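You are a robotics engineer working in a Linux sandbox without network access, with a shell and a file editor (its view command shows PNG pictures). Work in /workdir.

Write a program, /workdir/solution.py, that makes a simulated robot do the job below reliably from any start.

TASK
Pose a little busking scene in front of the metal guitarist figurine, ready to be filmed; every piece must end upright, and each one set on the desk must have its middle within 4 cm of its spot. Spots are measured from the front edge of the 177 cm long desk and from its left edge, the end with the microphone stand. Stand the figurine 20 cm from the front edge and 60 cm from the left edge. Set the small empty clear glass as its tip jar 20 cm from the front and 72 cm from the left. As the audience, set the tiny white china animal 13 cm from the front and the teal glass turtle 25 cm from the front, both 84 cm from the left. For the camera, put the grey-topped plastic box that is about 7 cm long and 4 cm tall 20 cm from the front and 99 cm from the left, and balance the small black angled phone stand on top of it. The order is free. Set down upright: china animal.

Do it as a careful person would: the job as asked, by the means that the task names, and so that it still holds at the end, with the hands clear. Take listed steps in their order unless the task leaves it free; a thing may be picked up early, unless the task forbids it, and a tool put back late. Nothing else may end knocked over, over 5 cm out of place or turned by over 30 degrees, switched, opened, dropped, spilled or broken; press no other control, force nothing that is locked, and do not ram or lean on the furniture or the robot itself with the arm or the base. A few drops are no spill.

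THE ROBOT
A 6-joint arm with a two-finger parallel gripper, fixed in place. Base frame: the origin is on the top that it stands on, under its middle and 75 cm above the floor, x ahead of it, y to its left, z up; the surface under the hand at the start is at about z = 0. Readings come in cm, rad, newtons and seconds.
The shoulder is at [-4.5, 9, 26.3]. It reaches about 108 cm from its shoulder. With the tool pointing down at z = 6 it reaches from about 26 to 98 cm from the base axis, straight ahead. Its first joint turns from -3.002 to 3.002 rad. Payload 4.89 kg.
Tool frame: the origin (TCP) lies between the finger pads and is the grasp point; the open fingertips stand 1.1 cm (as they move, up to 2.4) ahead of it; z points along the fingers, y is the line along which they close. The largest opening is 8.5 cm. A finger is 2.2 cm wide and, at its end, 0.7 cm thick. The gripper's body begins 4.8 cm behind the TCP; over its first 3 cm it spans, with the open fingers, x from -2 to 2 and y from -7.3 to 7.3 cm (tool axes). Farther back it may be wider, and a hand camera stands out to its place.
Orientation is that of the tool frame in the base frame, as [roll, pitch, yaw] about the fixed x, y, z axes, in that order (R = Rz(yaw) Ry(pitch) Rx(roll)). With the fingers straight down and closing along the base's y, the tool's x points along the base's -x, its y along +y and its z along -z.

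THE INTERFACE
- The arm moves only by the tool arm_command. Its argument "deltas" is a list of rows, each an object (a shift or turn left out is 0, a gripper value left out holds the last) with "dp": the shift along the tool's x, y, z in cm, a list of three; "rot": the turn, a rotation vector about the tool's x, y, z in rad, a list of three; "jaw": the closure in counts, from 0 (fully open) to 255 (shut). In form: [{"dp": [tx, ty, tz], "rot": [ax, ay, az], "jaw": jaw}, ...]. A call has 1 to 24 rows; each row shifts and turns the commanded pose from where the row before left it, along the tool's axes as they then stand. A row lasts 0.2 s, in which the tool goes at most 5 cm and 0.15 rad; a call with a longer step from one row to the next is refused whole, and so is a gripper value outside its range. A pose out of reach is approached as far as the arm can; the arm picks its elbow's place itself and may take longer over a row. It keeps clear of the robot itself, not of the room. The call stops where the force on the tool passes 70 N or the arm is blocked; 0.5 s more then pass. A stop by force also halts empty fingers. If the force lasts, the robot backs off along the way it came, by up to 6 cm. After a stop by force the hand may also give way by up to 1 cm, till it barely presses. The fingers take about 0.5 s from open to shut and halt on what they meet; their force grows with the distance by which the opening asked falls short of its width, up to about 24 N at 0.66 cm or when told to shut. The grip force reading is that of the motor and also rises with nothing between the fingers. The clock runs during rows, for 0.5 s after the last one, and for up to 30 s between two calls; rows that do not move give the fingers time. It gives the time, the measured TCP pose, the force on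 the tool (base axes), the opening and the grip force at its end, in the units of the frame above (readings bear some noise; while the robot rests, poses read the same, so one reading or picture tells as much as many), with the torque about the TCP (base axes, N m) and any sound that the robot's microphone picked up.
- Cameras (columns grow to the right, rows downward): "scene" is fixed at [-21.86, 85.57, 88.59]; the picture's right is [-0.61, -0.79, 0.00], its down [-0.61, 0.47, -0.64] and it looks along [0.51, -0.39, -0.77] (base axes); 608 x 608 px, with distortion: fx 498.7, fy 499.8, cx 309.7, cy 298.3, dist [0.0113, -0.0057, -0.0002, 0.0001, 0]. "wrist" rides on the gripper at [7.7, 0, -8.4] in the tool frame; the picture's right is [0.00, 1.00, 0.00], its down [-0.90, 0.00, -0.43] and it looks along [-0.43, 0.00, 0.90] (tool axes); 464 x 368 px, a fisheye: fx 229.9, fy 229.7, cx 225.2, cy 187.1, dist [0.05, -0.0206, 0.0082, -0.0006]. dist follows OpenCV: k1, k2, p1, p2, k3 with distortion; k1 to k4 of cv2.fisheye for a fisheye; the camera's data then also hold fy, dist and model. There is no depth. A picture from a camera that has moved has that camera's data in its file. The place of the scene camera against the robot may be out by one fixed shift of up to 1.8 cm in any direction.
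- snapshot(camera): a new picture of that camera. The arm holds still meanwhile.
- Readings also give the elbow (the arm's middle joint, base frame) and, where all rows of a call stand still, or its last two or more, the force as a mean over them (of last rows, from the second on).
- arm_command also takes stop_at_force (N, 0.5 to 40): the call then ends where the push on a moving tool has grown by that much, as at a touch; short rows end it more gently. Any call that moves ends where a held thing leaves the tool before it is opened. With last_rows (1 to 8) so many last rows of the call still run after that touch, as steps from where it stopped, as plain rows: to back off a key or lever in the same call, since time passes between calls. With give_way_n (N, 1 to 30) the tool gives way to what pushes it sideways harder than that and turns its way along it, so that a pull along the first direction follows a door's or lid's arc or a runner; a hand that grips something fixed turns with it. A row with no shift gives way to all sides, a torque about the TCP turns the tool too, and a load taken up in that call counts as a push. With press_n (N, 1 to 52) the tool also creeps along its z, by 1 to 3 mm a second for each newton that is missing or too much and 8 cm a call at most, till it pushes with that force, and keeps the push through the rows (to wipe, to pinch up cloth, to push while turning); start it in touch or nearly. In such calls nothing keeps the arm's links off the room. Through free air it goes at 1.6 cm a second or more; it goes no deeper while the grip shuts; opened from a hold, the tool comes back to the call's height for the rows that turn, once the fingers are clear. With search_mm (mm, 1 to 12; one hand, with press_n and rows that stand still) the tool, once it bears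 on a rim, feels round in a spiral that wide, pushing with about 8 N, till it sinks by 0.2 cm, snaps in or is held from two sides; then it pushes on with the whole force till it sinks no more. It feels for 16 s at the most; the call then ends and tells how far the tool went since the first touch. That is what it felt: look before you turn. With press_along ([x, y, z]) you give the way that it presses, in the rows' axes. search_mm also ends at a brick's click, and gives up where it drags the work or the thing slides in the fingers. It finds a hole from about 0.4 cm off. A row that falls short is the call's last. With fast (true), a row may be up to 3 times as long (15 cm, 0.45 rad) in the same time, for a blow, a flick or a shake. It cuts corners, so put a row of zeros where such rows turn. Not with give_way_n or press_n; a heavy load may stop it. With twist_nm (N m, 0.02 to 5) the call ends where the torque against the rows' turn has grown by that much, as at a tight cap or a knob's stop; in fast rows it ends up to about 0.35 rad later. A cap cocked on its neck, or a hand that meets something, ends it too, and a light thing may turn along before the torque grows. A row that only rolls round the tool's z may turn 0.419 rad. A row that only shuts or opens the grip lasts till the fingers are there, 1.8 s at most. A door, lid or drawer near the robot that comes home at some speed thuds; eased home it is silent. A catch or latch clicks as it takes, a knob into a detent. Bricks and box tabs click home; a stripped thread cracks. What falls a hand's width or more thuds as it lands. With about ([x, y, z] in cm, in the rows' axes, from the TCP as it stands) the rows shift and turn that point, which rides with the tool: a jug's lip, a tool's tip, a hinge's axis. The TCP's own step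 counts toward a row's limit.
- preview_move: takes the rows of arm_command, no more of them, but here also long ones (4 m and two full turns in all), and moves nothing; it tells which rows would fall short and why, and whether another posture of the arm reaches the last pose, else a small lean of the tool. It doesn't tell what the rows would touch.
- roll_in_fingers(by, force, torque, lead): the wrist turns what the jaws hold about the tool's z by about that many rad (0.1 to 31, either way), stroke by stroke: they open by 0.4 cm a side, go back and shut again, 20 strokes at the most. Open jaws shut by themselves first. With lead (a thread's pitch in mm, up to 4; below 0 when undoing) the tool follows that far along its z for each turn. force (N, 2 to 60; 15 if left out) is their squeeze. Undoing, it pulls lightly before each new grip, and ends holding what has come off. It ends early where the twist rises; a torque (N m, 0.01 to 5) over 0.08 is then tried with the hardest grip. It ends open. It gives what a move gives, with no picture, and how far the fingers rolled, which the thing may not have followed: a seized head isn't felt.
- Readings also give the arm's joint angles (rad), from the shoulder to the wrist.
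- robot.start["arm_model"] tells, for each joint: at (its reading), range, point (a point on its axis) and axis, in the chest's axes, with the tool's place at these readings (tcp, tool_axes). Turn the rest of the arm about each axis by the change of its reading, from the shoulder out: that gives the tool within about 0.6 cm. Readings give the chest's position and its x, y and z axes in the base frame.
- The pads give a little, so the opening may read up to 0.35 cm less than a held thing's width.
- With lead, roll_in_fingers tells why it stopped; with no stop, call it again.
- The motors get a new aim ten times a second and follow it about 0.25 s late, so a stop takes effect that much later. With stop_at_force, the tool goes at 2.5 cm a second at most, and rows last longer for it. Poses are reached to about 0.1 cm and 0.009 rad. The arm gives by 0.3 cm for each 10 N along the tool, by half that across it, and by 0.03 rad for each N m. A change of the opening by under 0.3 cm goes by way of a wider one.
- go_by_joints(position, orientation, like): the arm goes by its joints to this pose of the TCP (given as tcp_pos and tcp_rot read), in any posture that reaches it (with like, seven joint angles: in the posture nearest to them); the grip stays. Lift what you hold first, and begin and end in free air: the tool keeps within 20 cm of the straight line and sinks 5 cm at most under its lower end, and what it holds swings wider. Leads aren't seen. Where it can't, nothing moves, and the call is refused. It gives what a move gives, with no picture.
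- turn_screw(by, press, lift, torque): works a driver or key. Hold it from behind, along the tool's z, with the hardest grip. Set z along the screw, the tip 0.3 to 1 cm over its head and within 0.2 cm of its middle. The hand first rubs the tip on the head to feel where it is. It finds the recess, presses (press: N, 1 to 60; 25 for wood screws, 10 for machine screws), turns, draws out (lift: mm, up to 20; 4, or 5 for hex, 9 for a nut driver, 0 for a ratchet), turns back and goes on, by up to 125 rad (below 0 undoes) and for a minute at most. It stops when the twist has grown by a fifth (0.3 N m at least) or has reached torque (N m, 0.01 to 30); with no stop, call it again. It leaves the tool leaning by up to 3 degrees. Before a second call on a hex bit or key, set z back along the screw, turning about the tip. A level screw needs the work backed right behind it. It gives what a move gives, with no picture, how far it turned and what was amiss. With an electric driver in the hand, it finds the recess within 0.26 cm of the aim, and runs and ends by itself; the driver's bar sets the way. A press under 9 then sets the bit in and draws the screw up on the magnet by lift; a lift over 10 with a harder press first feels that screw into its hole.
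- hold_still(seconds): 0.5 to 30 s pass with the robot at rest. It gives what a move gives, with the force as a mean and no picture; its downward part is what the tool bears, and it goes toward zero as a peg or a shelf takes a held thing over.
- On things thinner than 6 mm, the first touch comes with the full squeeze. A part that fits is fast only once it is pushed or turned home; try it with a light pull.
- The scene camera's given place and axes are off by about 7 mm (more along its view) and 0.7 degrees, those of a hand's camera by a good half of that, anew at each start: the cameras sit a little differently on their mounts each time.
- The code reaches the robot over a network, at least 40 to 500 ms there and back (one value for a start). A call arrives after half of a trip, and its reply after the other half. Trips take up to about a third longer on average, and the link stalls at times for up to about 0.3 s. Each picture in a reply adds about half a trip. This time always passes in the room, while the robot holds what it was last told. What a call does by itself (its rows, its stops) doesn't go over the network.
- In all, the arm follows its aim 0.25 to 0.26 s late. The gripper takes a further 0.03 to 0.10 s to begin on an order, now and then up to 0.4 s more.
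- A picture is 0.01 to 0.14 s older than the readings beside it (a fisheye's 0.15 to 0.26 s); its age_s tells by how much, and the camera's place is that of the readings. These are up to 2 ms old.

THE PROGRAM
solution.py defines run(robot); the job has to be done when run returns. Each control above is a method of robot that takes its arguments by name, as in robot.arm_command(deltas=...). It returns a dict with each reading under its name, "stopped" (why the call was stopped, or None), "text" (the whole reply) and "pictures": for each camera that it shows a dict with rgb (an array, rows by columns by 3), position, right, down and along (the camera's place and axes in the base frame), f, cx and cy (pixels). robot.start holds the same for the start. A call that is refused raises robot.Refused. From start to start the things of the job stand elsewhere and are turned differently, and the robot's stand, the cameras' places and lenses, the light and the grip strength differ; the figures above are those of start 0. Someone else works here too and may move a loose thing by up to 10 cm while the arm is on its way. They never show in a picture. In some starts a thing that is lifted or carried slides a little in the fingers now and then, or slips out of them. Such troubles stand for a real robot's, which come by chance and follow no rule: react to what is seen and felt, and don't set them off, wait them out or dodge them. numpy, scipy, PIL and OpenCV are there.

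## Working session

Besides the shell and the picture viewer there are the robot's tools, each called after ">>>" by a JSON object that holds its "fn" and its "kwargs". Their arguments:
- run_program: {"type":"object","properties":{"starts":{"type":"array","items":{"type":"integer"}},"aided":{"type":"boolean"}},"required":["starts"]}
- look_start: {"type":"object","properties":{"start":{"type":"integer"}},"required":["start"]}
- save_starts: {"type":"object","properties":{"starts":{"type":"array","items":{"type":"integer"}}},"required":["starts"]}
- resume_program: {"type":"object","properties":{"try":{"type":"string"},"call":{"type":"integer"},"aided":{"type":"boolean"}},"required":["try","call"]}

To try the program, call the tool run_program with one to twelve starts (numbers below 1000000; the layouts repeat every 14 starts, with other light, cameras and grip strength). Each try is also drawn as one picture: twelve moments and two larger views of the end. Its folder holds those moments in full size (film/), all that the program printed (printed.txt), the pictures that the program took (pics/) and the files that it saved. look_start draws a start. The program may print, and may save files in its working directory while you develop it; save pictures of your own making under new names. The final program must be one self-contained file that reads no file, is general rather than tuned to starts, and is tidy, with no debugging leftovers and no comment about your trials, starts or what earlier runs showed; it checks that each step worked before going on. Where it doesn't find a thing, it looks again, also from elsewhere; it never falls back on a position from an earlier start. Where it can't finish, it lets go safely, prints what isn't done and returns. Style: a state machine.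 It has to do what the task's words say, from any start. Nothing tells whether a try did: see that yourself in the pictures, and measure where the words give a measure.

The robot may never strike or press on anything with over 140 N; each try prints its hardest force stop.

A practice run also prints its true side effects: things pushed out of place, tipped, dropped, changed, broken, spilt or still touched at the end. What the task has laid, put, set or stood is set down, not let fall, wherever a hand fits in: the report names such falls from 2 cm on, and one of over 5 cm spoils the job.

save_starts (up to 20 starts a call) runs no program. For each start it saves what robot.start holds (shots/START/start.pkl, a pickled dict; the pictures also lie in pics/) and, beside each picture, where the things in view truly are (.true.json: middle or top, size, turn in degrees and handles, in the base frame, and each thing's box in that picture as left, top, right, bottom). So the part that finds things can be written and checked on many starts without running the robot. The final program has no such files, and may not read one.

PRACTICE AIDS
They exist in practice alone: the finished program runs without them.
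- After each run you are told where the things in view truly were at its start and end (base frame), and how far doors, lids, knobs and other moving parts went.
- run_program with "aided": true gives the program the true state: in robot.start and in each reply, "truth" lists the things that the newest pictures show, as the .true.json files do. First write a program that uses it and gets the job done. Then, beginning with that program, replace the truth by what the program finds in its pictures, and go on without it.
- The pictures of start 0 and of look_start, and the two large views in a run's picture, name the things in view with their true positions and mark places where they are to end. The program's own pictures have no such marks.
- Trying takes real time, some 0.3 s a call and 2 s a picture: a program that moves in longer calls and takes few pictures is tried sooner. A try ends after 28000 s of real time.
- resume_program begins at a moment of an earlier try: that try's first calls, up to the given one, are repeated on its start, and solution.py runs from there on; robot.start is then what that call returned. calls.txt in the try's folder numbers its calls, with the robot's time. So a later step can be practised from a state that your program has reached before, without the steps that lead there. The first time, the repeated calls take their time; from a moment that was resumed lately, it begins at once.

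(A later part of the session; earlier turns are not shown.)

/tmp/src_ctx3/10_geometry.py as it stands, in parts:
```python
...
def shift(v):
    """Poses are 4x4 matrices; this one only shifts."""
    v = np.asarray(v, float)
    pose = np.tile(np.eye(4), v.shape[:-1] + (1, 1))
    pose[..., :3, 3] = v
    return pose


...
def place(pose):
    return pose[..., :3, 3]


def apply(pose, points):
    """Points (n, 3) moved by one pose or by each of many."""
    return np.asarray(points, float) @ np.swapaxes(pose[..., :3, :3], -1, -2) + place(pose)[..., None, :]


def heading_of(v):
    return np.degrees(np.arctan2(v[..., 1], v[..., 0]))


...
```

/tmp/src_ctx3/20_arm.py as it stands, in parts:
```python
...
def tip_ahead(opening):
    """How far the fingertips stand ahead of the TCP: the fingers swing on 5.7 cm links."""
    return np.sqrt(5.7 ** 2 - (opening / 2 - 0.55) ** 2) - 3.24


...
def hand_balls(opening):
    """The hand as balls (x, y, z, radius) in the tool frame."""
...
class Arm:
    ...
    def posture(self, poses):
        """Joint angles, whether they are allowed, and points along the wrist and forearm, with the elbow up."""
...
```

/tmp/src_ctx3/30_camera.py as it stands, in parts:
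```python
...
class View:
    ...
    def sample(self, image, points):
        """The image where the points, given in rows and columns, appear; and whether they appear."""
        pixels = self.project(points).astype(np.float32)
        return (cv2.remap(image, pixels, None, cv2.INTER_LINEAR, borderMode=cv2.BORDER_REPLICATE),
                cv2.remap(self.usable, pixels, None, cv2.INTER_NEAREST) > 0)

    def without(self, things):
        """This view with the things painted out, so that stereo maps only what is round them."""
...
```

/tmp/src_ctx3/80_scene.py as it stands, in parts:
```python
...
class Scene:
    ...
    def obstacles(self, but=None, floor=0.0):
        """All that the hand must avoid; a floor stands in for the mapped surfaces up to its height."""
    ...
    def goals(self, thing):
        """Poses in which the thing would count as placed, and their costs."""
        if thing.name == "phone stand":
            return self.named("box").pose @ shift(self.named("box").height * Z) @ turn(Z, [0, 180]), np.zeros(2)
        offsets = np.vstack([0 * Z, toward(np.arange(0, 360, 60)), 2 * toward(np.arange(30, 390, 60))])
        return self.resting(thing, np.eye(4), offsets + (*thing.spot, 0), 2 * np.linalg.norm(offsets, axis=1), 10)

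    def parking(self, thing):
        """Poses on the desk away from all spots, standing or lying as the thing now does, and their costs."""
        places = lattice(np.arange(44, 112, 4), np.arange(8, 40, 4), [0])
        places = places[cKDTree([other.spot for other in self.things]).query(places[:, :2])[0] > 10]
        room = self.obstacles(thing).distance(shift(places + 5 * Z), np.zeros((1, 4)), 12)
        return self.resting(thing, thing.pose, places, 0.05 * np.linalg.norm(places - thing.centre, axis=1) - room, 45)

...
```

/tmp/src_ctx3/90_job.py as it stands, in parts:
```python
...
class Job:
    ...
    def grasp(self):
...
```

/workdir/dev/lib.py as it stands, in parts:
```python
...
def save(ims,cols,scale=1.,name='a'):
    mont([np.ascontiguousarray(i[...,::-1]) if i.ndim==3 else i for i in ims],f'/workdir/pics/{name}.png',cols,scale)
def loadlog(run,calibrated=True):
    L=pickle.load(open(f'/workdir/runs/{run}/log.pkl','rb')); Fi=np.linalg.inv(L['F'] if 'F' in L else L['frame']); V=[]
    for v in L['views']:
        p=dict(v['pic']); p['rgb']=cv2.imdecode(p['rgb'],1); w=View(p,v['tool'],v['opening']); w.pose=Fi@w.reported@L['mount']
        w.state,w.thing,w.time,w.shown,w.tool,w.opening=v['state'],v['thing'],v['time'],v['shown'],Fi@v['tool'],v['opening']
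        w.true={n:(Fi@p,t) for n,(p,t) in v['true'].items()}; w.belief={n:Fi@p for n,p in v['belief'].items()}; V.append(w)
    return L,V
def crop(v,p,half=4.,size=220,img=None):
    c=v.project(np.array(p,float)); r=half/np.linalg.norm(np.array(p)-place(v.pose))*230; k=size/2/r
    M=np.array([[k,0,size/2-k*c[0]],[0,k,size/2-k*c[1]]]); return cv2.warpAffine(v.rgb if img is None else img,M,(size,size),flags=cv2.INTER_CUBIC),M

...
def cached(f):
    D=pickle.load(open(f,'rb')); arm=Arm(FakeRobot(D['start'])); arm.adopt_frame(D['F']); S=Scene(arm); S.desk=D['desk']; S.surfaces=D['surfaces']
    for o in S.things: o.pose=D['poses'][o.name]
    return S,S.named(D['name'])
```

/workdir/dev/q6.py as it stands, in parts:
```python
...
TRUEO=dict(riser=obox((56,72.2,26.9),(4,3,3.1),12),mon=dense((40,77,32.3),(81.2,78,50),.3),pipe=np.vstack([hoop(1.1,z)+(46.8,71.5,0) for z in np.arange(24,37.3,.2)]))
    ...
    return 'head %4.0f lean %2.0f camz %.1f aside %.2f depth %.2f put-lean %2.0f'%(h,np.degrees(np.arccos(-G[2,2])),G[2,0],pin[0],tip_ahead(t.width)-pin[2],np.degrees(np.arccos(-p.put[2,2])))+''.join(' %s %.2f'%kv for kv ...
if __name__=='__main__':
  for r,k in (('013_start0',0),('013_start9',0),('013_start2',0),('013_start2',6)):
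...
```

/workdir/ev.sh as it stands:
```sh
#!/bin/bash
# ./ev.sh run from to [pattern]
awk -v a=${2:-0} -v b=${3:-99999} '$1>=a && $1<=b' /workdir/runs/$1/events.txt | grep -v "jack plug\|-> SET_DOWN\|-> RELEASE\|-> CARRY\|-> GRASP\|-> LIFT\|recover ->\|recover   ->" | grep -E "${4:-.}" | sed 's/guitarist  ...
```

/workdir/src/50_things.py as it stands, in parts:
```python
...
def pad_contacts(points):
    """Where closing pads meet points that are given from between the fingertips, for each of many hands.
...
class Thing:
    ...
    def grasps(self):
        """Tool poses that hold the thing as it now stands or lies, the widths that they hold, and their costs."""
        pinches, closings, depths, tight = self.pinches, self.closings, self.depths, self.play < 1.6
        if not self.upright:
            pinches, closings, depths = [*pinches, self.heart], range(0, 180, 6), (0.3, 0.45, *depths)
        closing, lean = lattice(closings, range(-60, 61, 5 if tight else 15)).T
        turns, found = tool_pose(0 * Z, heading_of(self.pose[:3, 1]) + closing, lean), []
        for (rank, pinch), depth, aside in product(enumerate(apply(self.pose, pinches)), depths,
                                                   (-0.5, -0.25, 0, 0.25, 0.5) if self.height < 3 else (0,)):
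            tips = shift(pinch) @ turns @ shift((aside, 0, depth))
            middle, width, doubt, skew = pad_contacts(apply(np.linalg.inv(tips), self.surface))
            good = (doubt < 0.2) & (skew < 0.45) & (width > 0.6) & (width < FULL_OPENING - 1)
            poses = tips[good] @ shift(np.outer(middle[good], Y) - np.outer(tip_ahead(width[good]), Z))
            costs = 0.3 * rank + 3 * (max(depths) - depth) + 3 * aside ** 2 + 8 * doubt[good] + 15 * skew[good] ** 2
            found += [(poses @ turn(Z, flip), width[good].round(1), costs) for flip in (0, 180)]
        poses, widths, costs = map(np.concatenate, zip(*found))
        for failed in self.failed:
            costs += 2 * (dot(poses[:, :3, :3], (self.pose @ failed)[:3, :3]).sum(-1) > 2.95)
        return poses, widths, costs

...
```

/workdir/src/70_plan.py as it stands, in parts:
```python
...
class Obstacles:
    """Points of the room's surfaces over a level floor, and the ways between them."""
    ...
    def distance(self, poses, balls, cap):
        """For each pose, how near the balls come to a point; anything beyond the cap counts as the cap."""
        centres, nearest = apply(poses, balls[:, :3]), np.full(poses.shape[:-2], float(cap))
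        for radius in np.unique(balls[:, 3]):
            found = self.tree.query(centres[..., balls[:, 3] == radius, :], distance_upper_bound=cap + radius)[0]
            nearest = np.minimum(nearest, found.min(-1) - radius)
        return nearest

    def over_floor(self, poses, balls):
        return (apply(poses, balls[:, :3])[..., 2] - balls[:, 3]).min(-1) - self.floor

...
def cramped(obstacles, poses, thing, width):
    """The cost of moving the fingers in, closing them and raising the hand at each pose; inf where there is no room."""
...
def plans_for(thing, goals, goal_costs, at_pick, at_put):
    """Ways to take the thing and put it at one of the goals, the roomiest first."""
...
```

```bash
cd /workdir && cat > dev/r3.py <<'EOF'
from q6 import *
def report(p,t):
    G=p.pick; h=heading_of(G[:3,2]); cl={k:min(Obstacles(None,P).distance(G@shift(-b*Z),hand_balls(p.opening),3) for b in (0,.5,1,2,3,5)).round(2) for k,P in TRUEO.items()}
    loc=apply(np.linalg.inv(p.grasp@shift(tip_ahead(p.width)*Z)),t.points); m,w,d,sk=pad_contacts(loc[None]); x,y,z=loc.T; k=(abs(x)<1.1)&(z<0); c=[loc[k][np.argmax(s*y[k])][[0,2]].round(1) for s in (1,-1)]
    return 'head %4.0f lean %2.0f y %4.0f cam %.1f w %.1f doubt %.2f skew %.2f c %s %s fl %.2f put %2.0f'%(h,np.degrees(np.arccos(-G[2,2])),heading_of(G[:3,1])%180,G[2,0],p.width,d[0],sk[0],*c,Obstacles(None,np.zeros((1,3)),t.support).over_floor(G,hand_balls(p.width)),np.degrees(np.arccos(-p.put[2,2])))+''.join(' %s %.2f'%kv for kv in cl.items())
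if __name__=='__main__':
  for f in sorted(glob.glob('/workdir/cache/*%s*.pkl'%(sys.argv[1] if sys.argv[1:] else ''))):
    S,t=cached(f); t0=time.time()
    P=list(plans_for(t,*(S.goals(t) if t.upright else S.parking(t)),S.obstacles(t,t.support),S.obstacles(t))); print(f[15:],place(t.pose),len(P),'%.0fs'%(time.time()-t0))
    for p in P[::3][:2]: print('  ',report(p,t))
EOF
cd dev && python3 r3.py
```

```text
013_start0_animal_0.pkl [60.05 73.01 25.35] 0 3s
013_start2_animal_0.pkl [50.05 72.01 25.6 ] 8 6s
   head  116 lean 25 y   26 cam -0.4 w 1.5 doubt 0.00 skew 0.19 c [-0.1 -0.7] [-0.4 -0.5] fl 0.88 put 25 riser 1.28 mon 3.00 pipe 0.13
   head  116 lean 30 y   26 cam -0.5 w 1.5 doubt 0.00 skew 0.19 c [-0.2 -0.7] [-0.4 -0.5] fl 0.79 put 30 riser 1.23 mon 3.00 pipe 0.14
013_start2_animal_6.pkl [56.05 76.83 26.96] 3 15s
   head  110 lean 35 y   20 cam -0.6 w 2.7 doubt 0.02 skew 0.18 c [ 1.  -0.2] [ 0.7 -0.6] fl 0.50 put 35 riser 0.41 mon 0.70 pipe 2.33
013_start2_turtle_0.pkl [82.07 75.19 24.18] 3 1s
   head -168 lean 15 y  102 cam 0.3 w 6.8 doubt 0.04 skew 0.00 c [ 1.1 -0.2] [ 1.1 -0.2] fl 0.62 put 15 riser 3.00 mon 0.42 pipe 3.00
013_start9_animal_0.pkl [60.04 72.87 25.46] 8 4s
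   head  155 lean 50 y   65 cam -0.8 w 1.7 doubt 0.11 skew 0.31 c [ 0.7 -0. ] [ 0.6 -0.3] fl 0.22 put 50 riser -0.46 mon 0.78 pipe 3.00
   head  155 lean 50 y   65 cam 0.8 w 1.7 doubt 0.11 skew 0.31 c [-0.6 -0.3] [-0.7 -0. ] fl 0.22 put 50 riser -0.46 mon 0.78 pipe 3.00
015_start14_animal_0.pkl [60.15 72.95 25.41] 8 4s
   head  149 lean 45 y   59 cam -0.7 w 1.7 doubt 0.14 skew 0.29 c [ 0.9 -0. ] [ 0.8 -0.3] fl 0.41 put 45 riser -0.38 mon 1.26 pipe 3.00
   head  149 lean 45 y   59 cam 0.7 w 1.7 doubt 0.14 skew 0.29 c [-0.8 -0.3] [-0.9 -0. ] fl 0.41 put 45 riser -0.38 mon 1.26 pipe 3.00
015_start14_animal_14.pkl [63.17 72.99 25.45] 8 6s
   head  121 lean 40 y   31 cam -0.6 w 1.8 doubt 0.15 skew 0.09 c [ 1.1 -0. ] [ 1.  -0.2] fl 0.59 put 40 riser 2.02 mon 3.00 pipe 3.00
   head  121 lean 40 y   31 cam -0.6 w 1.8 doubt 0.15 skew 0.09 c [ 1.1 -0. ] [ 1.  -0.2] fl 0.59 put 40 riser 2.02 mon 3.00 pipe 3.00
015_start14_animal_28.pkl [62.28 72.68 25.93] 3 16s
   head  103 lean 60 y   13 cam 0.9 w 2.7 doubt 0.01 skew 0.20 c [-0.9 -1.2] [-0.6 -0.6] fl 0.15 put 60 riser 1.23 mon 3.00 pipe 3.00
015_start14_turtle_0.pkl [82.13 75.16 24.1 ] 8 1s
   head -168 lean 15 y  102 cam 0.3 w 6.9 doubt 0.03 skew 0.01 c [ 0.5 -0.1] [ 1.  -0.3] fl 0.19 put 15 riser 3.00 mon 0.48 pipe 3.00
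   head -168 lean 15 y  102 cam 0.3 w 6.9 doubt 0.06 skew 0.02 c [ 1.  -0.1] [ 1.  -0.1] fl 0.34 put 15 riser 3.00 mon 0.48 pipe 3.00
015_start17_animal_0.pkl [60.13 72.92 25.45] 8 4s
   head  156 lean 50 y   66 cam -0.8 w 1.7 doubt 0.11 skew 0.32 c [ 0.9 -0. ] [ 0.8 -0.3] fl 0.41 put 50 riser -0.43 mon 0.50 pipe 3.00
   head  144 lean 50 y   54 cam -0.8 w 1.8 doubt 0.18 skew 0.08 c [ 1. -0.] [ 0.9 -0.4] fl 0.41 put 50 riser -0.45 mon 2.22 pipe 3.00
015_start17_turtle_0.pkl [82.06 75.17 24.14] 0 1s
```

```bash
cd /workdir && ./ev.sh 015_start17 0 9999 "animal|turtle" | head -40; cat > dev/r4.py <<'EOF'
from r3 import *
S,t=cached('/workdir/cache/015_start17_turtle_0.pkl')
G,w,c=t.grasps(); O=S.obstacles(t,t.support); cr=np.zeros(len(G))
for x in np.unique(w): cr[w==x]=cramped(O,G[w==x],t,x)
print(np.isfinite(cr).sum())
ln=np.degrees(np.arccos(-G[:,2,2].clip(-1,1))).round()*np.sign(-G[:,0,2]); print(np.unique(ln))
for i in np.argsort(c+cr)[:8]: print(ln[i],w[i],c[i].round(2),cr[i].round(2),O.over_floor(G[i],hand_balls(w[i])).round(2))
for l in (15,30,45):
  for i in np.flatnonzero((ln==l)&(G[:,2,0]>0))[::2]:
    b=hand_balls(8.5); d=O.tree.query(apply(G[i],b[:,:3])); k=np.argmin(d[0]-b[:,3]); print(l,place(G[i]),O.over_floor(G[i],hand_balls(w[i])).round(2),(d[0]-b[:,3])[k].round(2),O.tree.data[d[1][k]],b[k],cr[i].round(1))
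EOF
cd dev && python3 r4.py
```

```text
 85.2 53 survey find turtle 19 0.73 (81.4,75.2,24.2) | 0.16 (54.1,65.6,0.0) | 0.09 (93.5,76.5,-0.0)
 85.2 64 survey find animal 19 0.81 (59.5,72.9,25.5) | 0.55 (44.1,65.0,0.0) | 0.51 (44.1,64.9,0.0)
 268.7 85 study find turtle 7 0.77 (81.4,75.3,24.1)
 268.7 95 study -> CHOOSE turtle err [-0.08 -0.14 -0.06] yaw -0.39 tilt 0
 303.9 100 reach -> APPROACH turtle err [-0.08 -0.14 -0.06] yaw -0.39 tilt 0
 343.2 101 release -> CHOOSE turtle err [-0.04 -0.12 -0.] yaw 0.0 tilt 0
 381.8 124 study find animal 7 0.83 (59.4,73.1,25.4) | 0.41 (63.9,69.8,23.1) | 0.38 (61.8,77.3,25.3)
 381.8 132 study -> CHOOSE animal err [0.09 -0.04 0.07] yaw -0.99 tilt 3
 424.3 142 reach -> APPROACH animal err [-0.06 -0.04 0.07] yaw -0.99 tilt 3
 430.8 142 approach -> CHOOSE animal
 475.8 149 search find animal 7 0.83 (59.4,73.2,25.4) | 0.47 (45.2,69.9,23.3) | 0.38 (61.2,79.4,25.4)
 475.8 149 search -> CHOOSE animal err [0.1 -0.03 0.07] yaw -0.99 tilt 3
 502.6 158 study find animal 7 0.83 (59.4,73.1,25.5) | 0.43 (65.7,69.6,25.0) | 0.41 (61.3,77.5,25.3)
 502.6 164 study -> CHOOSE animal err [0.11 -0.07 0.15] yaw 0.0 tilt 3
 532.7 172 reach -> APPROACH animal err [0.11 -0.07 0.15] yaw 0.0 tilt 3
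 562.1 173 release -> CHOOSE animal err [-0.06 0.07 0.1] yaw 11.0 tilt 3
 579.6 177 review find turtle 4 0.78 (83.6,24.8,0.0)
 579.6 178 review find animal 4 0.87 (84.1,12.6,0.0)
 579.6 178 review -> CHOOSE animal
1095.5 362 review find turtle 4 0.79 (83.7,24.8,0.0)
1095.5 362 review find animal 4 0.85 (84.2,12.6,0.0)
0
[-60. -45. -30. -15.   0.  15.  30.  45.  60.]
-60.0 6.9 1.8 inf -0.05
-45.0 6.9 2.04 inf 0.12
-30.0 6.9 2.04 inf 0.35
-15.0 6.9 2.31 inf 0.63
0.0 6.9 2.07 inf 0.91
15.0 6.9 2.07 inf 0.63
30.0 6.8 2.07 inf 0.35
45.0 6.8 2.31 inf 0.12
15 [82.48 75.25 26.66] 0.63 0.09 [81.62 78.02 33.23] [ 1.3   3.02 -5.9   0.7 ] inf
15 [82.41 75.24 26.37] 0.34 0.06 [81.46 77.81 32.52] [ 1.3   3.02 -5.9   0.7 ] inf
15 [82.32 75.23 26.07] 0.04 0.1 [81.46 77.81 32.52] [ 1.3   3.02 -5.9   0.7 ] inf
15 [82.84 75.33 26.52] 0.48 0.46 [81.62 78.02 33.23] [ 1.3   3.02 -5.9   0.7 ] inf
15 [82.76 75.31 26.23] 0.19 0.42 [81.46 77.81 32.52] [ 1.3   3.02 -5.9   0.7 ] inf
15 [83.27 75.42 26.7 ] 0.61 0.43 [78.48 76.81 38.47] [  8.    0.  -10.2   2. ] inf
15 [83.19 75.4  26.37] 0.34 0.46 [78.48 76.81 38.47] [  8.    0.  -10.2   2. ] inf
15 [83.11 75.39 26.08] 0.05 0.52 [83.68 80.93 26.78] [-0.6   4.75 -1.    0.5 ] inf
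30 [82.89 75.34 26.51] 0.35 -0.25 [80.87 76.7  39.2 ] [  8.    0.  -10.2   2. ] inf
30 [82.73 75.31 26.23] 0.1 -0.3 [80.7  76.56 38.63] [  8.    0.  -10.2   2. ] inf
30 [82.58 75.29 25.96] -0.17 -0.34 [80.7  76.56 38.63] [  8.    0.  -10.2   2. ] inf
30 [83.21 75.4  26.38] 0.22 -0.25 [80.87 76.7  39.2 ] [  8.    0.  -10.2   2. ] inf
30 [83.05 75.37 26.1 ] -0.03 -0.31 [80.7  76.56 38.63] [  8.    0.  -10.2   2. ] inf
30 [83.68 75.5  26.53] 0.35 -0.14 [81.14 76.83 39.5 ] [  8.    0.  -10.2   2. ] inf
30 [83.53 75.47 26.25] 0.09 -0.18 [80.87 76.7  39.2 ] [  8.    0.  -10.2   2. ] inf
30 [83.37 75.44 25.97] -0.16 -0.26 [80.7  76.56 38.63] [  8.    0.  -10.2   2. ] inf
45 [83.23 75.41 26.24] 0.12 -0.31 [92.93 79.16 29.48] [-4.3  1.  -9.7  1.3] inf
45 [83.01 75.36 26.01] -0.08 -0.33 [92.97 79.03 29.34] [-4.3  1.  -9.7  1.3] inf
45 [82.79 75.33 25.79] -0.3 -0.27 [92.2  79.31 29.38] [-4.3  1.  -9.7  1.3] inf
45 [83.52 75.47 26.13] 0.02 -0.49 [94.02 76.12 29.54] [-4.3 -1.  -9.7  1.3] inf
45 [83.3  75.42 25.91] -0.19 -0.53 [92.97 79.03 29.34] [-4.3  1.  -9.7  1.3] inf
45 [84.04 75.57 26.26] 0.13 -0.73 [94.34 76.31 29.79] [-4.3 -1.  -9.7  1.3] inf
45 [83.81 75.54 26.03] -0.08 -0.72 [94.12 76.26 29.56] [-4.3 -1.  -9.7  1.3] inf
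45 [83.59 75.5  25.81] -0.3 -0.67 [93.88 76.26 29.2 ] [-4.3 -1.  -9.7  1.3] inf
```

```bash
cd /workdir && python3 - <<'EOF'
p='src/50_things.py'; s=open(p).read()
s=s.replace("pinches, closings, depths, tight = self.pinches, self.closings, self.depths, self.play < 1.6","pinches, closings, depths = self.pinches, self.closings, self.depths")
s=s.replace("5 if tight else 15","5 if self.shelved else 15")
s=s.replace("(doubt < 0.2) & (skew < 0.45)","(doubt < 0.45) & (skew < 0.6)")
s=s.replace("8 * doubt[good] + 15 * skew[good] ** 2","4 * doubt[good] + 8 * skew[good] ** 2")
open(p,'w').write(s)
EOF
cat > dev/r4.py <<'EOF'
from r3 import *
for f in ('015_start17','015_start14','013_start2'):
  S,t=cached(f'/workdir/cache/{f}_turtle_0.pkl'); print(f)
  G,w,c=t.grasps(); O=S.obstacles(t,t.support); ln=np.degrees(np.arccos(-G[:,2,2].clip(-1,1))).round()*np.sign(-G[:,0,2]); fl=O.over_floor(G,hand_balls(6.9))
  for cam in (1,-1):
   for l in (10,15,20,25,30,35,40):
    k=np.flatnonzero((ln==l)&(G[:,2,0]*cam>0)&(fl>.1)); i=k[np.argmin(fl[k]-.05*G[k,0,3])]; out=[]
    for back in (0,2.5,8):
      P=G[i]@shift(-back*Z); b=hand_balls(8.5); d=O.tree.query(apply(P,b[:,:3])); k=np.argmin(d[0]-b[:,3]); a,ok,links=S.arm.posture(P); dl=O.tree.query(links)[0].min()-6
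      out.append('%5.2f %s b%s L%.1f%s'%((d[0]-b[:,3])[k],O.tree.data[d[1][k]].round(0).astype(int),b[k,:3].round().astype(int),dl,'' if ok else ' NO'))
    print(cam,l,'%.2f'%fl[i],*out)
  break
EOF
cd dev && python3 r4.py
```

```text
015_start17
1 10 0.13  0.03 [82 77 38] b[  0   0 -13] L-0.2  0.18 [82 78 35] b[ 1  3 -6] L0.2  0.40 [78 77 45] b[  8   0 -10] L1.1
1 15 0.19  0.48 [78 77 38] b[  8   0 -10] L1.8  0.34 [78 77 40] b[  8   0 -10] L2.4 -0.18 [80 76 47] b[  8   0 -10] L3.7
1 20 0.11  0.22 [80 77 38] b[  8   0 -10] L3.8  0.03 [81 77 40] b[  8   0 -10] L4.6 -0.07 [81 77 46] b[  8   0 -10] L6.4
1 25 0.19 -0.26 [81 77 39] b[  8   0 -10] L5.8 -0.16 [81 77 42] b[  8   0 -10] L6.9  1.02 [81 77 47] b[  8   0 -10] L9.1
1 30 0.12 -0.18 [81 77 39] b[  8   0 -10] L7.8  0.36 [81 77 42] b[  8   0 -10] L9.0  2.52 [81 77 45] b[  8   0 -10] L11.7
1 35 0.19  0.07 [84 81 27] b[-1  5 -1] L8.2  0.59 [84 81 27] b[-1  5  1] L10.5  3.48 [90 80 29] b[-1  4  1] L14.2
1 40 0.12  0.10 [94 76 30] b[ -4  -1 -10] L7.3  0.57 [84 81 27] b[-1  5  1] L9.7  2.54 [95 74 32] b[-1 -5 -4] L14.9
-1 10 0.13 -0.59 [81 77 39] b[ -4  -1 -12] L-0.2 -0.61 [81 77 39] b[ -4  -1 -10] L0.2 -0.36 [81 77 45] b[ -4  -1 -10] L1.1
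-1 15 0.19 -0.52 [81 77 37] b[ -4  -1 -10] L1.8 -0.26 [81 77 39] b[ -4  -1 -10] L2.4  0.86 [81 77 44] b[ -4  -1 -10] L3.7
-1 20 0.11 -0.02 [81 77 37] b[ -4  -1 -10] L3.8  0.52 [84 81 27] b[ 1 -5  1] L4.6  2.31 [82 78 44] b[ -4  -1 -10] L6.4
-1 25 0.19  0.22 [84 81 27] b[ 1 -5 -1] L5.8  0.55 [84 81 27] b[ 1 -5  1] L6.9  3.46 [82 78 33] b[-1 -4  1] L9.1
-1 30 0.12 -0.77 [96 77 30] b[  8   0 -10] L7.8  0.52 [84 81 27] b[ 1 -5  1] L9.0  4.11 [82 78 33] b[-1 -4  1] L11.7
-1 35 0.19 -1.07 [96 77 30] b[  8   0 -10] L8.2  0.07 [97 77 31] b[  8   0 -10] L10.5  3.48 [90 80 29] b[ 1 -4  1] L14.2
-1 40 0.12 -0.91 [95 79 28] b[  8   0 -10] L7.3 -0.53 [98 77 31] b[  8   0 -10] L9.7  2.54 [95 74 32] b[ 1  5 -4] L14.9
```

```bash
cd /workdir/dev && python3 r3.py
```

```text
013_start0_animal_0.pkl [60.05 73.01 25.35] 8 7s
   head  149 lean 35 y   59 cam -0.6 w 1.6 doubt 0.16 skew 0.57 c [-0.3 -0.6] [ 0.3 -0.1] fl 0.72 put 35 riser -0.33 mon 0.80 pipe 3.00
   head  149 lean 35 y   59 cam 0.6 w 1.6 doubt 0.16 skew 0.57 c [-0.3 -0.1] [ 0.3 -0.6] fl 0.72 put 35 riser -0.33 mon 0.80 pipe 3.00
013_start2_animal_0.pkl [50.05 72.01 25.6 ] 8 18s
   head  122 lean 25 y   32 cam -0.4 w 1.5 doubt 0.06 skew 0.17 c [-0.2 -0.6] [-0.3 -0.6] fl 0.88 put 25 riser 1.19 mon 3.00 pipe 0.17
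   head  122 lean 25 y   32 cam -0.4 w 1.5 doubt 0.06 skew 0.17 c [-0.2 -0.6] [-0.3 -0.6] fl 0.88 put 25 riser 1.19 mon 3.00 pipe 0.17
013_start2_animal_6.pkl [56.05 76.83 26.96] 3 14s
   head  110 lean 35 y   20 cam -0.6 w 2.7 doubt 0.02 skew 0.18 c [ 1.  -0.2] [ 0.7 -0.6] fl 0.50 put 35 riser 0.41 mon 0.70 pipe 2.33
013_start2_turtle_0.pkl [82.07 75.19 24.18] 8 1s
   head -168 lean 40 y  102 cam 0.6 w 6.8 doubt 0.06 skew 0.01 c [ 0.8 -0. ] [ 0.8 -0. ] fl 0.20 put 40 riser 3.00 mon 0.80 pipe 3.00
   head -168 lean 35 y  102 cam 0.6 w 6.7 doubt 0.06 skew 0.00 c [ 0.8 -0.1] [ 0.8 -0.1] fl 0.26 put 35 riser 3.00 mon 0.50 pipe 3.00
013_start9_animal_0.pkl [60.04 72.87 25.46] 8 4s
   head  155 lean 50 y   65 cam -0.8 w 1.7 doubt 0.11 skew 0.31 c [ 0.7 -0. ] [ 0.6 -0.3] fl 0.22 put 50 riser -0.46 mon 0.78 pipe 3.00
   head  149 lean 35 y   59 cam -0.6 w 1.6 doubt 0.16 skew 0.57 c [-0.3 -0.6] [ 0.3 -0.1] fl 0.72 put 35 riser -0.37 mon 1.00 pipe 3.00
015_start14_animal_0.pkl [60.15 72.95 25.41] 8 4s
   head  149 lean 45 y   59 cam -0.7 w 1.7 doubt 0.14 skew 0.29 c [ 0.9 -0. ] [ 0.8 -0.3] fl 0.41 put 45 riser -0.38 mon 1.26 pipe 3.00
   head  149 lean 45 y   59 cam 0.7 w 1.7 doubt 0.14 skew 0.29 c [-0.8 -0.3] [-0.9 -0. ] fl 0.41 put 45 riser -0.38 mon 1.26 pipe 3.00
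015_start14_animal_14.pkl [63.17 72.99 25.45] 8 8s
   head  121 lean 40 y   31 cam -0.6 w 1.8 doubt 0.15 skew 0.09 c [ 1.1 -0. ] [ 1.  -0.2] fl 0.59 put 40 riser 2.02 mon 3.00 pipe 3.00
   head  121 lean 40 y   31 cam -0.6 w 1.8 doubt 0.15 skew 0.09 c [ 1.1 -0. ] [ 1.  -0.2] fl 0.59 put 40 riser 2.02 mon 3.00 pipe 3.00
015_start14_animal_28.pkl [62.28 72.68 25.93] 3 15s
   head  103 lean 60 y   13 cam 0.9 w 2.7 doubt 0.01 skew 0.20 c [-0.9 -1.2] [-0.6 -0.6] fl 0.15 put 60 riser 1.23 mon 3.00 pipe 3.00
015_start14_turtle_0.pkl [82.13 75.16 24.1 ] 8 2s
   head -168 lean 35 y  102 cam 0.6 w 6.7 doubt 0.06 skew 0.00 c [ 0.8 -0.1] [ 0.8 -0.1] fl 0.26 put 35 riser 3.00 mon 0.56 pipe 3.00
   head -168 lean 35 y  102 cam 0.6 w 6.7 doubt 0.06 skew 0.00 c [ 0.2 -0.1] [ 0.2 -0.1] fl 0.14 put 35 riser 3.00 mon 0.51 pipe 3.00
015_start17_animal_0.pkl [60.13 72.92 25.45] 8 9s
   head  156 lean 50 y   66 cam -0.8 w 1.7 doubt 0.11 skew 0.32 c [ 0.9 -0. ] [ 0.8 -0.3] fl 0.41 put 50 riser -0.43 mon 0.50 pipe 3.00
   head  156 lean 50 y   66 cam 0.8 w 1.7 doubt 0.11 skew 0.32 c [-0.8 -0.3] [-0.9 -0. ] fl 0.41 put 50 riser -0.43 mon 0.50 pipe 3.00
015_start17_turtle_0.pkl [82.06 75.17 24.14] 8 2s
   head -168 lean 25 y  102 cam -0.4 w 6.8 doubt 0.07 skew 0.00 c [-1.1 -0. ] [-1.1 -0. ] fl 0.44 put 25 riser 3.00 mon 0.74 pipe 3.00
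   head -168 lean 25 y  102 cam -0.4 w 6.8 doubt 0.07 skew 0.00 c [-1.1 -0. ] [-1.1 -0. ] fl 0.44 put 25 riser 3.00 mon 0.74 pipe 3.00
```

```bash
cd /workdir/dev && cat > r5.py <<'EOF'
from r3 import *
ims=[]
for f in ('013_start0','013_start9','015_start14','015_start17'):
    S,t=cached(f'/workdir/cache/{f}_animal_0.pkl'); O=S.obstacles(t,t.support)
    p=next(plans_for(t,*S.goals(t),O,S.obstacles(t))); print(f,report(p,t),'map',O.distance(p.pick,hand_balls(p.opening),2))
    k=40; im=np.full((400,400,3),255,np.uint8); px=lambda P:np.c_[(P[:,0]-54.5)*k,(78-P[:,1])*k].astype(int)
    Q=O.tree.data; Q=Q[(Q[:,2]<30)]
    for q,z in zip(px(Q),Q[:,2]): cv2.circle(im,q.tolist(),2,(0,0,255) if z>27.3 else (150,150,255),-1)
    for q in px(TRUEO['riser']): cv2.circle(im,q.tolist(),0,(0,180,0),-1) if 0 else None
    cv2.polylines(im,[cv2.convexHull(px(TRUEO['riser']).astype(np.int32))],True,(0,180,0),1)
    for part in t.parts: cv2.polylines(im,[cv2.convexHull(px(apply(t.pose,part)).astype(np.int32))],True,(0,0,0),1)
    b=hand_balls(p.opening); C=apply(p.pick,b[:,:3])
    for q,r,z in zip(px(C),b[:,3],C[:,2]):
        if z-r<28.5: cv2.circle(im,q.tolist(),max(int(r*k),2),(255,0,0),1)
    ims.append(im)
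save(ims,4)
EOF
python3 r5.py; cd ..; ./ev.sh 015_start17 380 570
```

```text
013_start0 head  149 lean 35 y   59 cam -0.6 w 1.6 doubt 0.16 skew 0.57 c [-0.3 -0.6] [ 0.3 -0.1] fl 0.72 put 35 riser -0.33 mon 0.80 pipe 3.00 map -0.2127322368624801
013_start9 head  155 lean 50 y   65 cam -0.8 w 1.7 doubt 0.11 skew 0.31 c [ 0.7 -0. ] [ 0.6 -0.3] fl 0.22 put 50 riser -0.46 mon 0.78 pipe 3.00 map -0.2978538568721004
015_start14 head  149 lean 45 y   59 cam -0.7 w 1.7 doubt 0.14 skew 0.29 c [ 0.9 -0. ] [ 0.8 -0.3] fl 0.41 put 45 riser -0.38 mon 1.26 pipe 3.00 map -0.3245174176786863
015_start17 head  156 lean 50 y   66 cam -0.8 w 1.7 doubt 0.11 skew 0.32 c [ 0.9 -0. ] [ 0.8 -0.3] fl 0.41 put 50 riser -0.43 mon 0.50 pipe 3.00 map -0.2761571471154658
 381.8 124 study find animal 7 0.83 (59.4,73.1,25.4) | 0.41 (63.9,69.8,23.1) | 0.38 (61.8,77.3,25.3)
 381.8 132 study -> CHOOSE animal err [0.09 -0.04 0.07] yaw -0.99 tilt 3
 381.8 132 reach jaw 180.89 2.46 0.1 [-0.5, 0.6, 0.0]
 424.3 142 reach check True 0.55/0.15
 424.3 142 reach plan pick [60.33 72.33 28.15] z [-0.69 0.32 -0.64] x [0.58 -0.27 -0.77] inobj [1.1 -0.79 2.77] put [85.31 12.63 2.77] z [-0.76 0.05 -0.64]
 424.3 142 reach -> APPROACH animal err [-0.06 -0.04 0.07] yaw -0.99 tilt 3
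 428.0 142 approach check False 0.45/1.15
 430.8 142 approach -> CHOOSE animal
 430.8 142 search jaw 0.0 8.47 0.1 [-0.5, 0.1, 0.8]
 475.8 149 search find animal 7 0.83 (59.4,73.2,25.4) | 0.47 (45.2,69.9,23.3) | 0.38 (61.2,79.4,25.4)
 475.8 149 search -> CHOOSE animal err [0.1 -0.03 0.07] yaw -0.99 tilt 3
 502.6 158 study find animal 7 0.83 (59.4,73.1,25.5) | 0.43 (65.7,69.6,25.0) | 0.41 (61.3,77.5,25.3)
 502.6 164 study -> CHOOSE animal err [0.11 -0.07 0.15] yaw 0.0 tilt 3
 502.6 164 reach jaw 180.89 2.43 0.0 [-0.7, -0.1, 0.7]
 532.7 172 reach check True 0.77/0.00
 532.7 172 reach plan pick [60.18 72.3 28.67] z [-0.5 0.29 -0.82] x [0.71 -0.41 -0.57] inobj [0.77 -0.82 3.22] put [85.07 12.68 3.22] z [-0.57 -0. -0.82]
 532.7 172 reach -> APPROACH animal err [0.11 -0.07 0.15] yaw 0.0 tilt 3
 536.5 173 approach check True 0.55/0.15
 539.3 173 grasp jaw 223.87 1.36 8.0 [-0.9, 0.4, 0.2]
 554.7 173 carry check True turtl 0.78/0.34
 554.7 173 set_down stopped row 12: touch [85.23 12.62 3.43] [-0.6, 0.2, -0.6] 1.36
 558.0 173 release jaw 180.89 2.54 0.1 [-0.1, -0.1, -0.1]
 562.1 173 release check True glass 0.60/0.35, turtl 0.77/0.04, 0.58/0.34
 562.1 173 release -> CHOOSE animal err [-0.06 0.07 0.1] yaw 11.0 tilt 3
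 562.1 173 review jaw 0.0 8.5 0.0 [0.1, -0.3, 0.0]
```

View /workdir/pics/a.png

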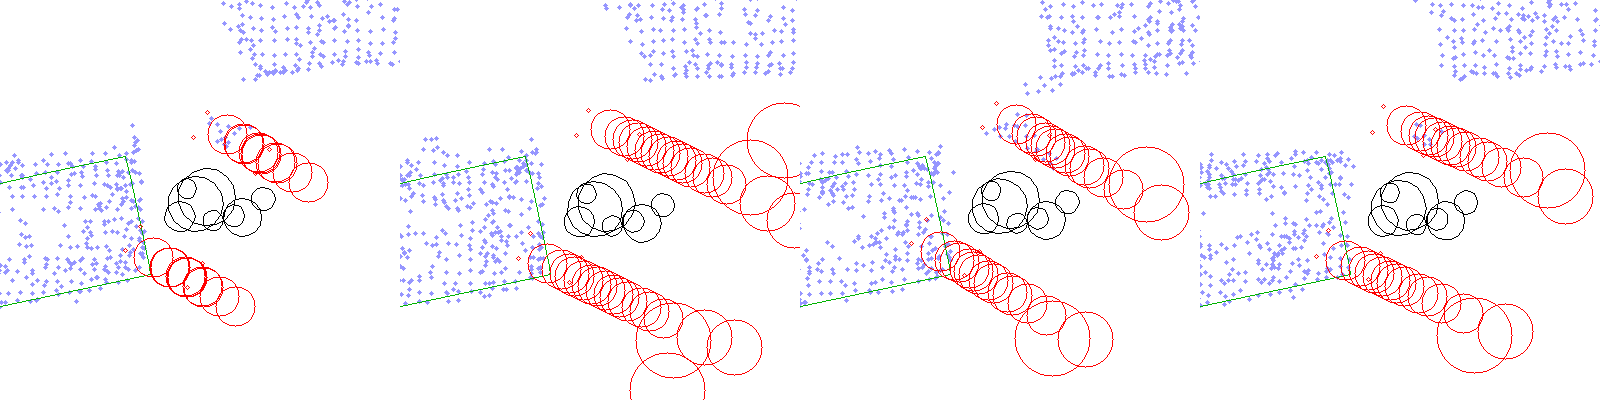

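```bash
cd /workdir/dev && cat > r6.py <<'EOF'
from r3 import *
for f in ('013_start0','015_start14','015_start17'):
    S,t=cached(f'/workdir/cache/{f}_animal_0.pkl'); Q=S.surfaces; k=np.linalg.norm(Q[:,:2]-(60.3,74.8),axis=1)<.8; print(f,np.sort(Q[k&(Q[:,2]<30),2]).round(1))
L,V=loadlog('015_start17'); W=[v for v in V if v.state in('study','search') and v.thing=='china animal'][:7]
save([crop(v,(59.5,73.5,26),6,330)[0] for v in W[:7]]+[crop([v for v in V if v.state=='approach' and v.thing=='china animal'][0],(59.5,73.5,26),6,330)[0]],4)
EOF
python3 r6.py
```

```text
013_start0 [ 3.   3.4  3.5  3.6  4.1 25.3 25.5 25.6 25.6 25.6 25.7 25.7 25.7 25.7 25.8 25.9 25.9 26.  26.  26.  26.  26.1 26.1 26.1 26.1 26.2 26.2 26.2 26.2 26.3 26.3
 26.4 26.4 26.4 26.5 26.6 26.6 26.7 26.7]
015_start14 [ 3.5 25.4 25.7 25.9 25.9 25.9 25.9 26.  26.  26.1 26.1 26.2 26.2 26.2 26.2 26.2 26.3 26.3 26.4 26.4 26.5 26.5 26.5 26.5 26.5 26.6 26.6 26.6 26.6 26.7 26.9]
015_start17 [25.5 25.5 25.5 25.5 25.6 25.6 25.6 25.6 25.6 25.7 25.9 25.9 26.  26.  26.  26.1 26.1 26.1 26.1 26.2 26.2 26.3 26.3 26.3 26.3 26.3 26.4 26.4 26.4 26.4]
```

View /workdir/pics/a.png

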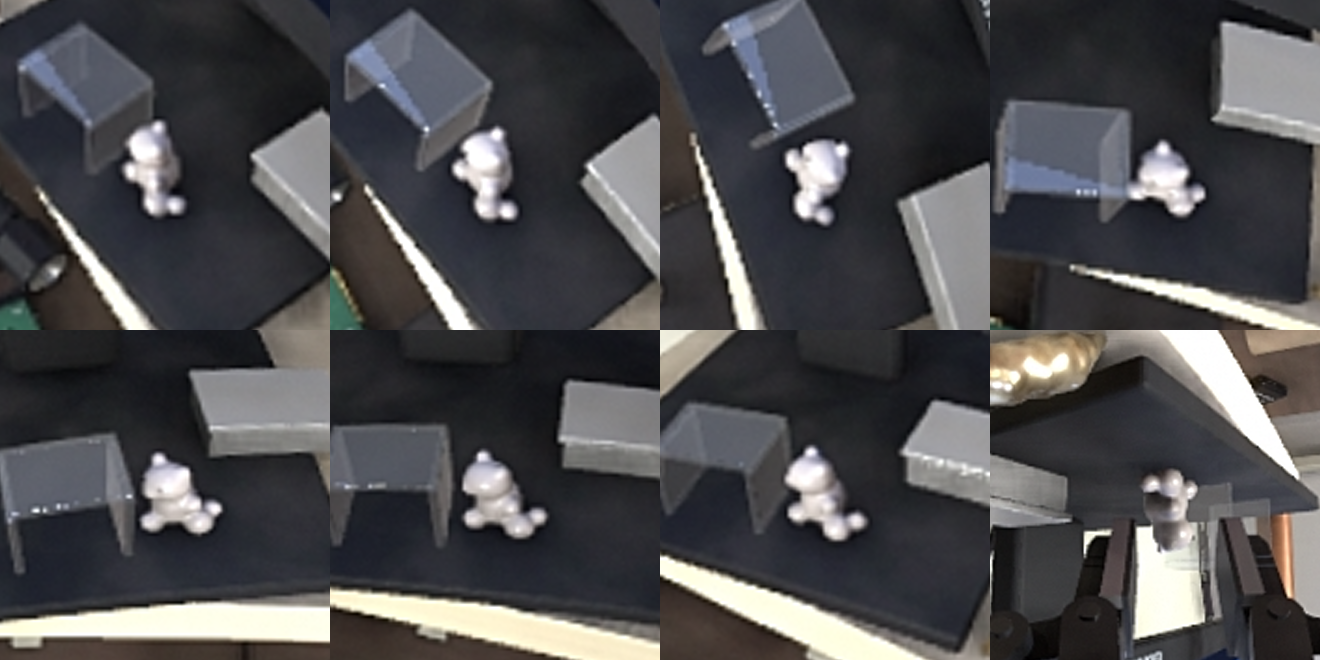

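```bash
cd /workdir/dev && cat > r6.py <<'EOF'
from r3 import *
for f in ('013_start0','015_start14','015_start17'):
    S,t=cached(f'/workdir/cache/{f}_animal_0.pkl'); Q=S.surfaces; Q=Q[(Q[:,2]>26.2)&(Q[:,2]<30)]
    L,V=loadlog(f); W=[v for v in V if v.state in('study','search') and v.thing=='china animal'][:7]
    for nm,k in (('art',np.linalg.norm(Q[:,:2]-(60.3,74.8),axis=1)<.9),('riser',(np.linalg.norm(Q[:,:2]-(58.1,72),axis=1)<1.3)),('case',(np.linalg.norm(Q[:,:2]-(61.5,76.5),axis=1)<1.))):
        P=Q[k]; h=sum(~v.without([t]).sample(v.without([t]).usable,P[None])[1][0] for v in W); n=[len(x) for x in cKDTree(Q).query_ball_point(P,1.5)]
        print(f,nm,np.bincount(h,minlength=8),np.percentile(n,[0,10,50,100]))
EOF
python3 r6.py
```

```text
013_start0 art [1 5 3 2 0 0 0 0] [11. 11. 11. 16.]
013_start0 riser [49 19  0  1  0  0  0  0] [ 15.  72.  99. 139.]
013_start0 case [49  0  0  0  0  0  0  0] [ 53.   61.8  76.  127. ]
015_start14 art [1 9 5 3 1 0 0 0] [20.  21.8 27.  41. ]
015_start14 riser [58 13  1  0  0  0  0  0] [ 19.   55.1  89.5 128. ]
015_start14 case [55  0  0  0  0  0  0  0] [ 57.   65.6  86.  120. ]
015_start17 art [0 3 3 4 0 0 0 0] [10. 10. 10. 12.]
015_start17 riser [44 14  1  1  0  0  0  0] [ 15.   37.5  74.  119. ]
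015_start17 case [54  0  0  0  0  0  0  0] [ 48.   55.9  83.5 130. ]
```

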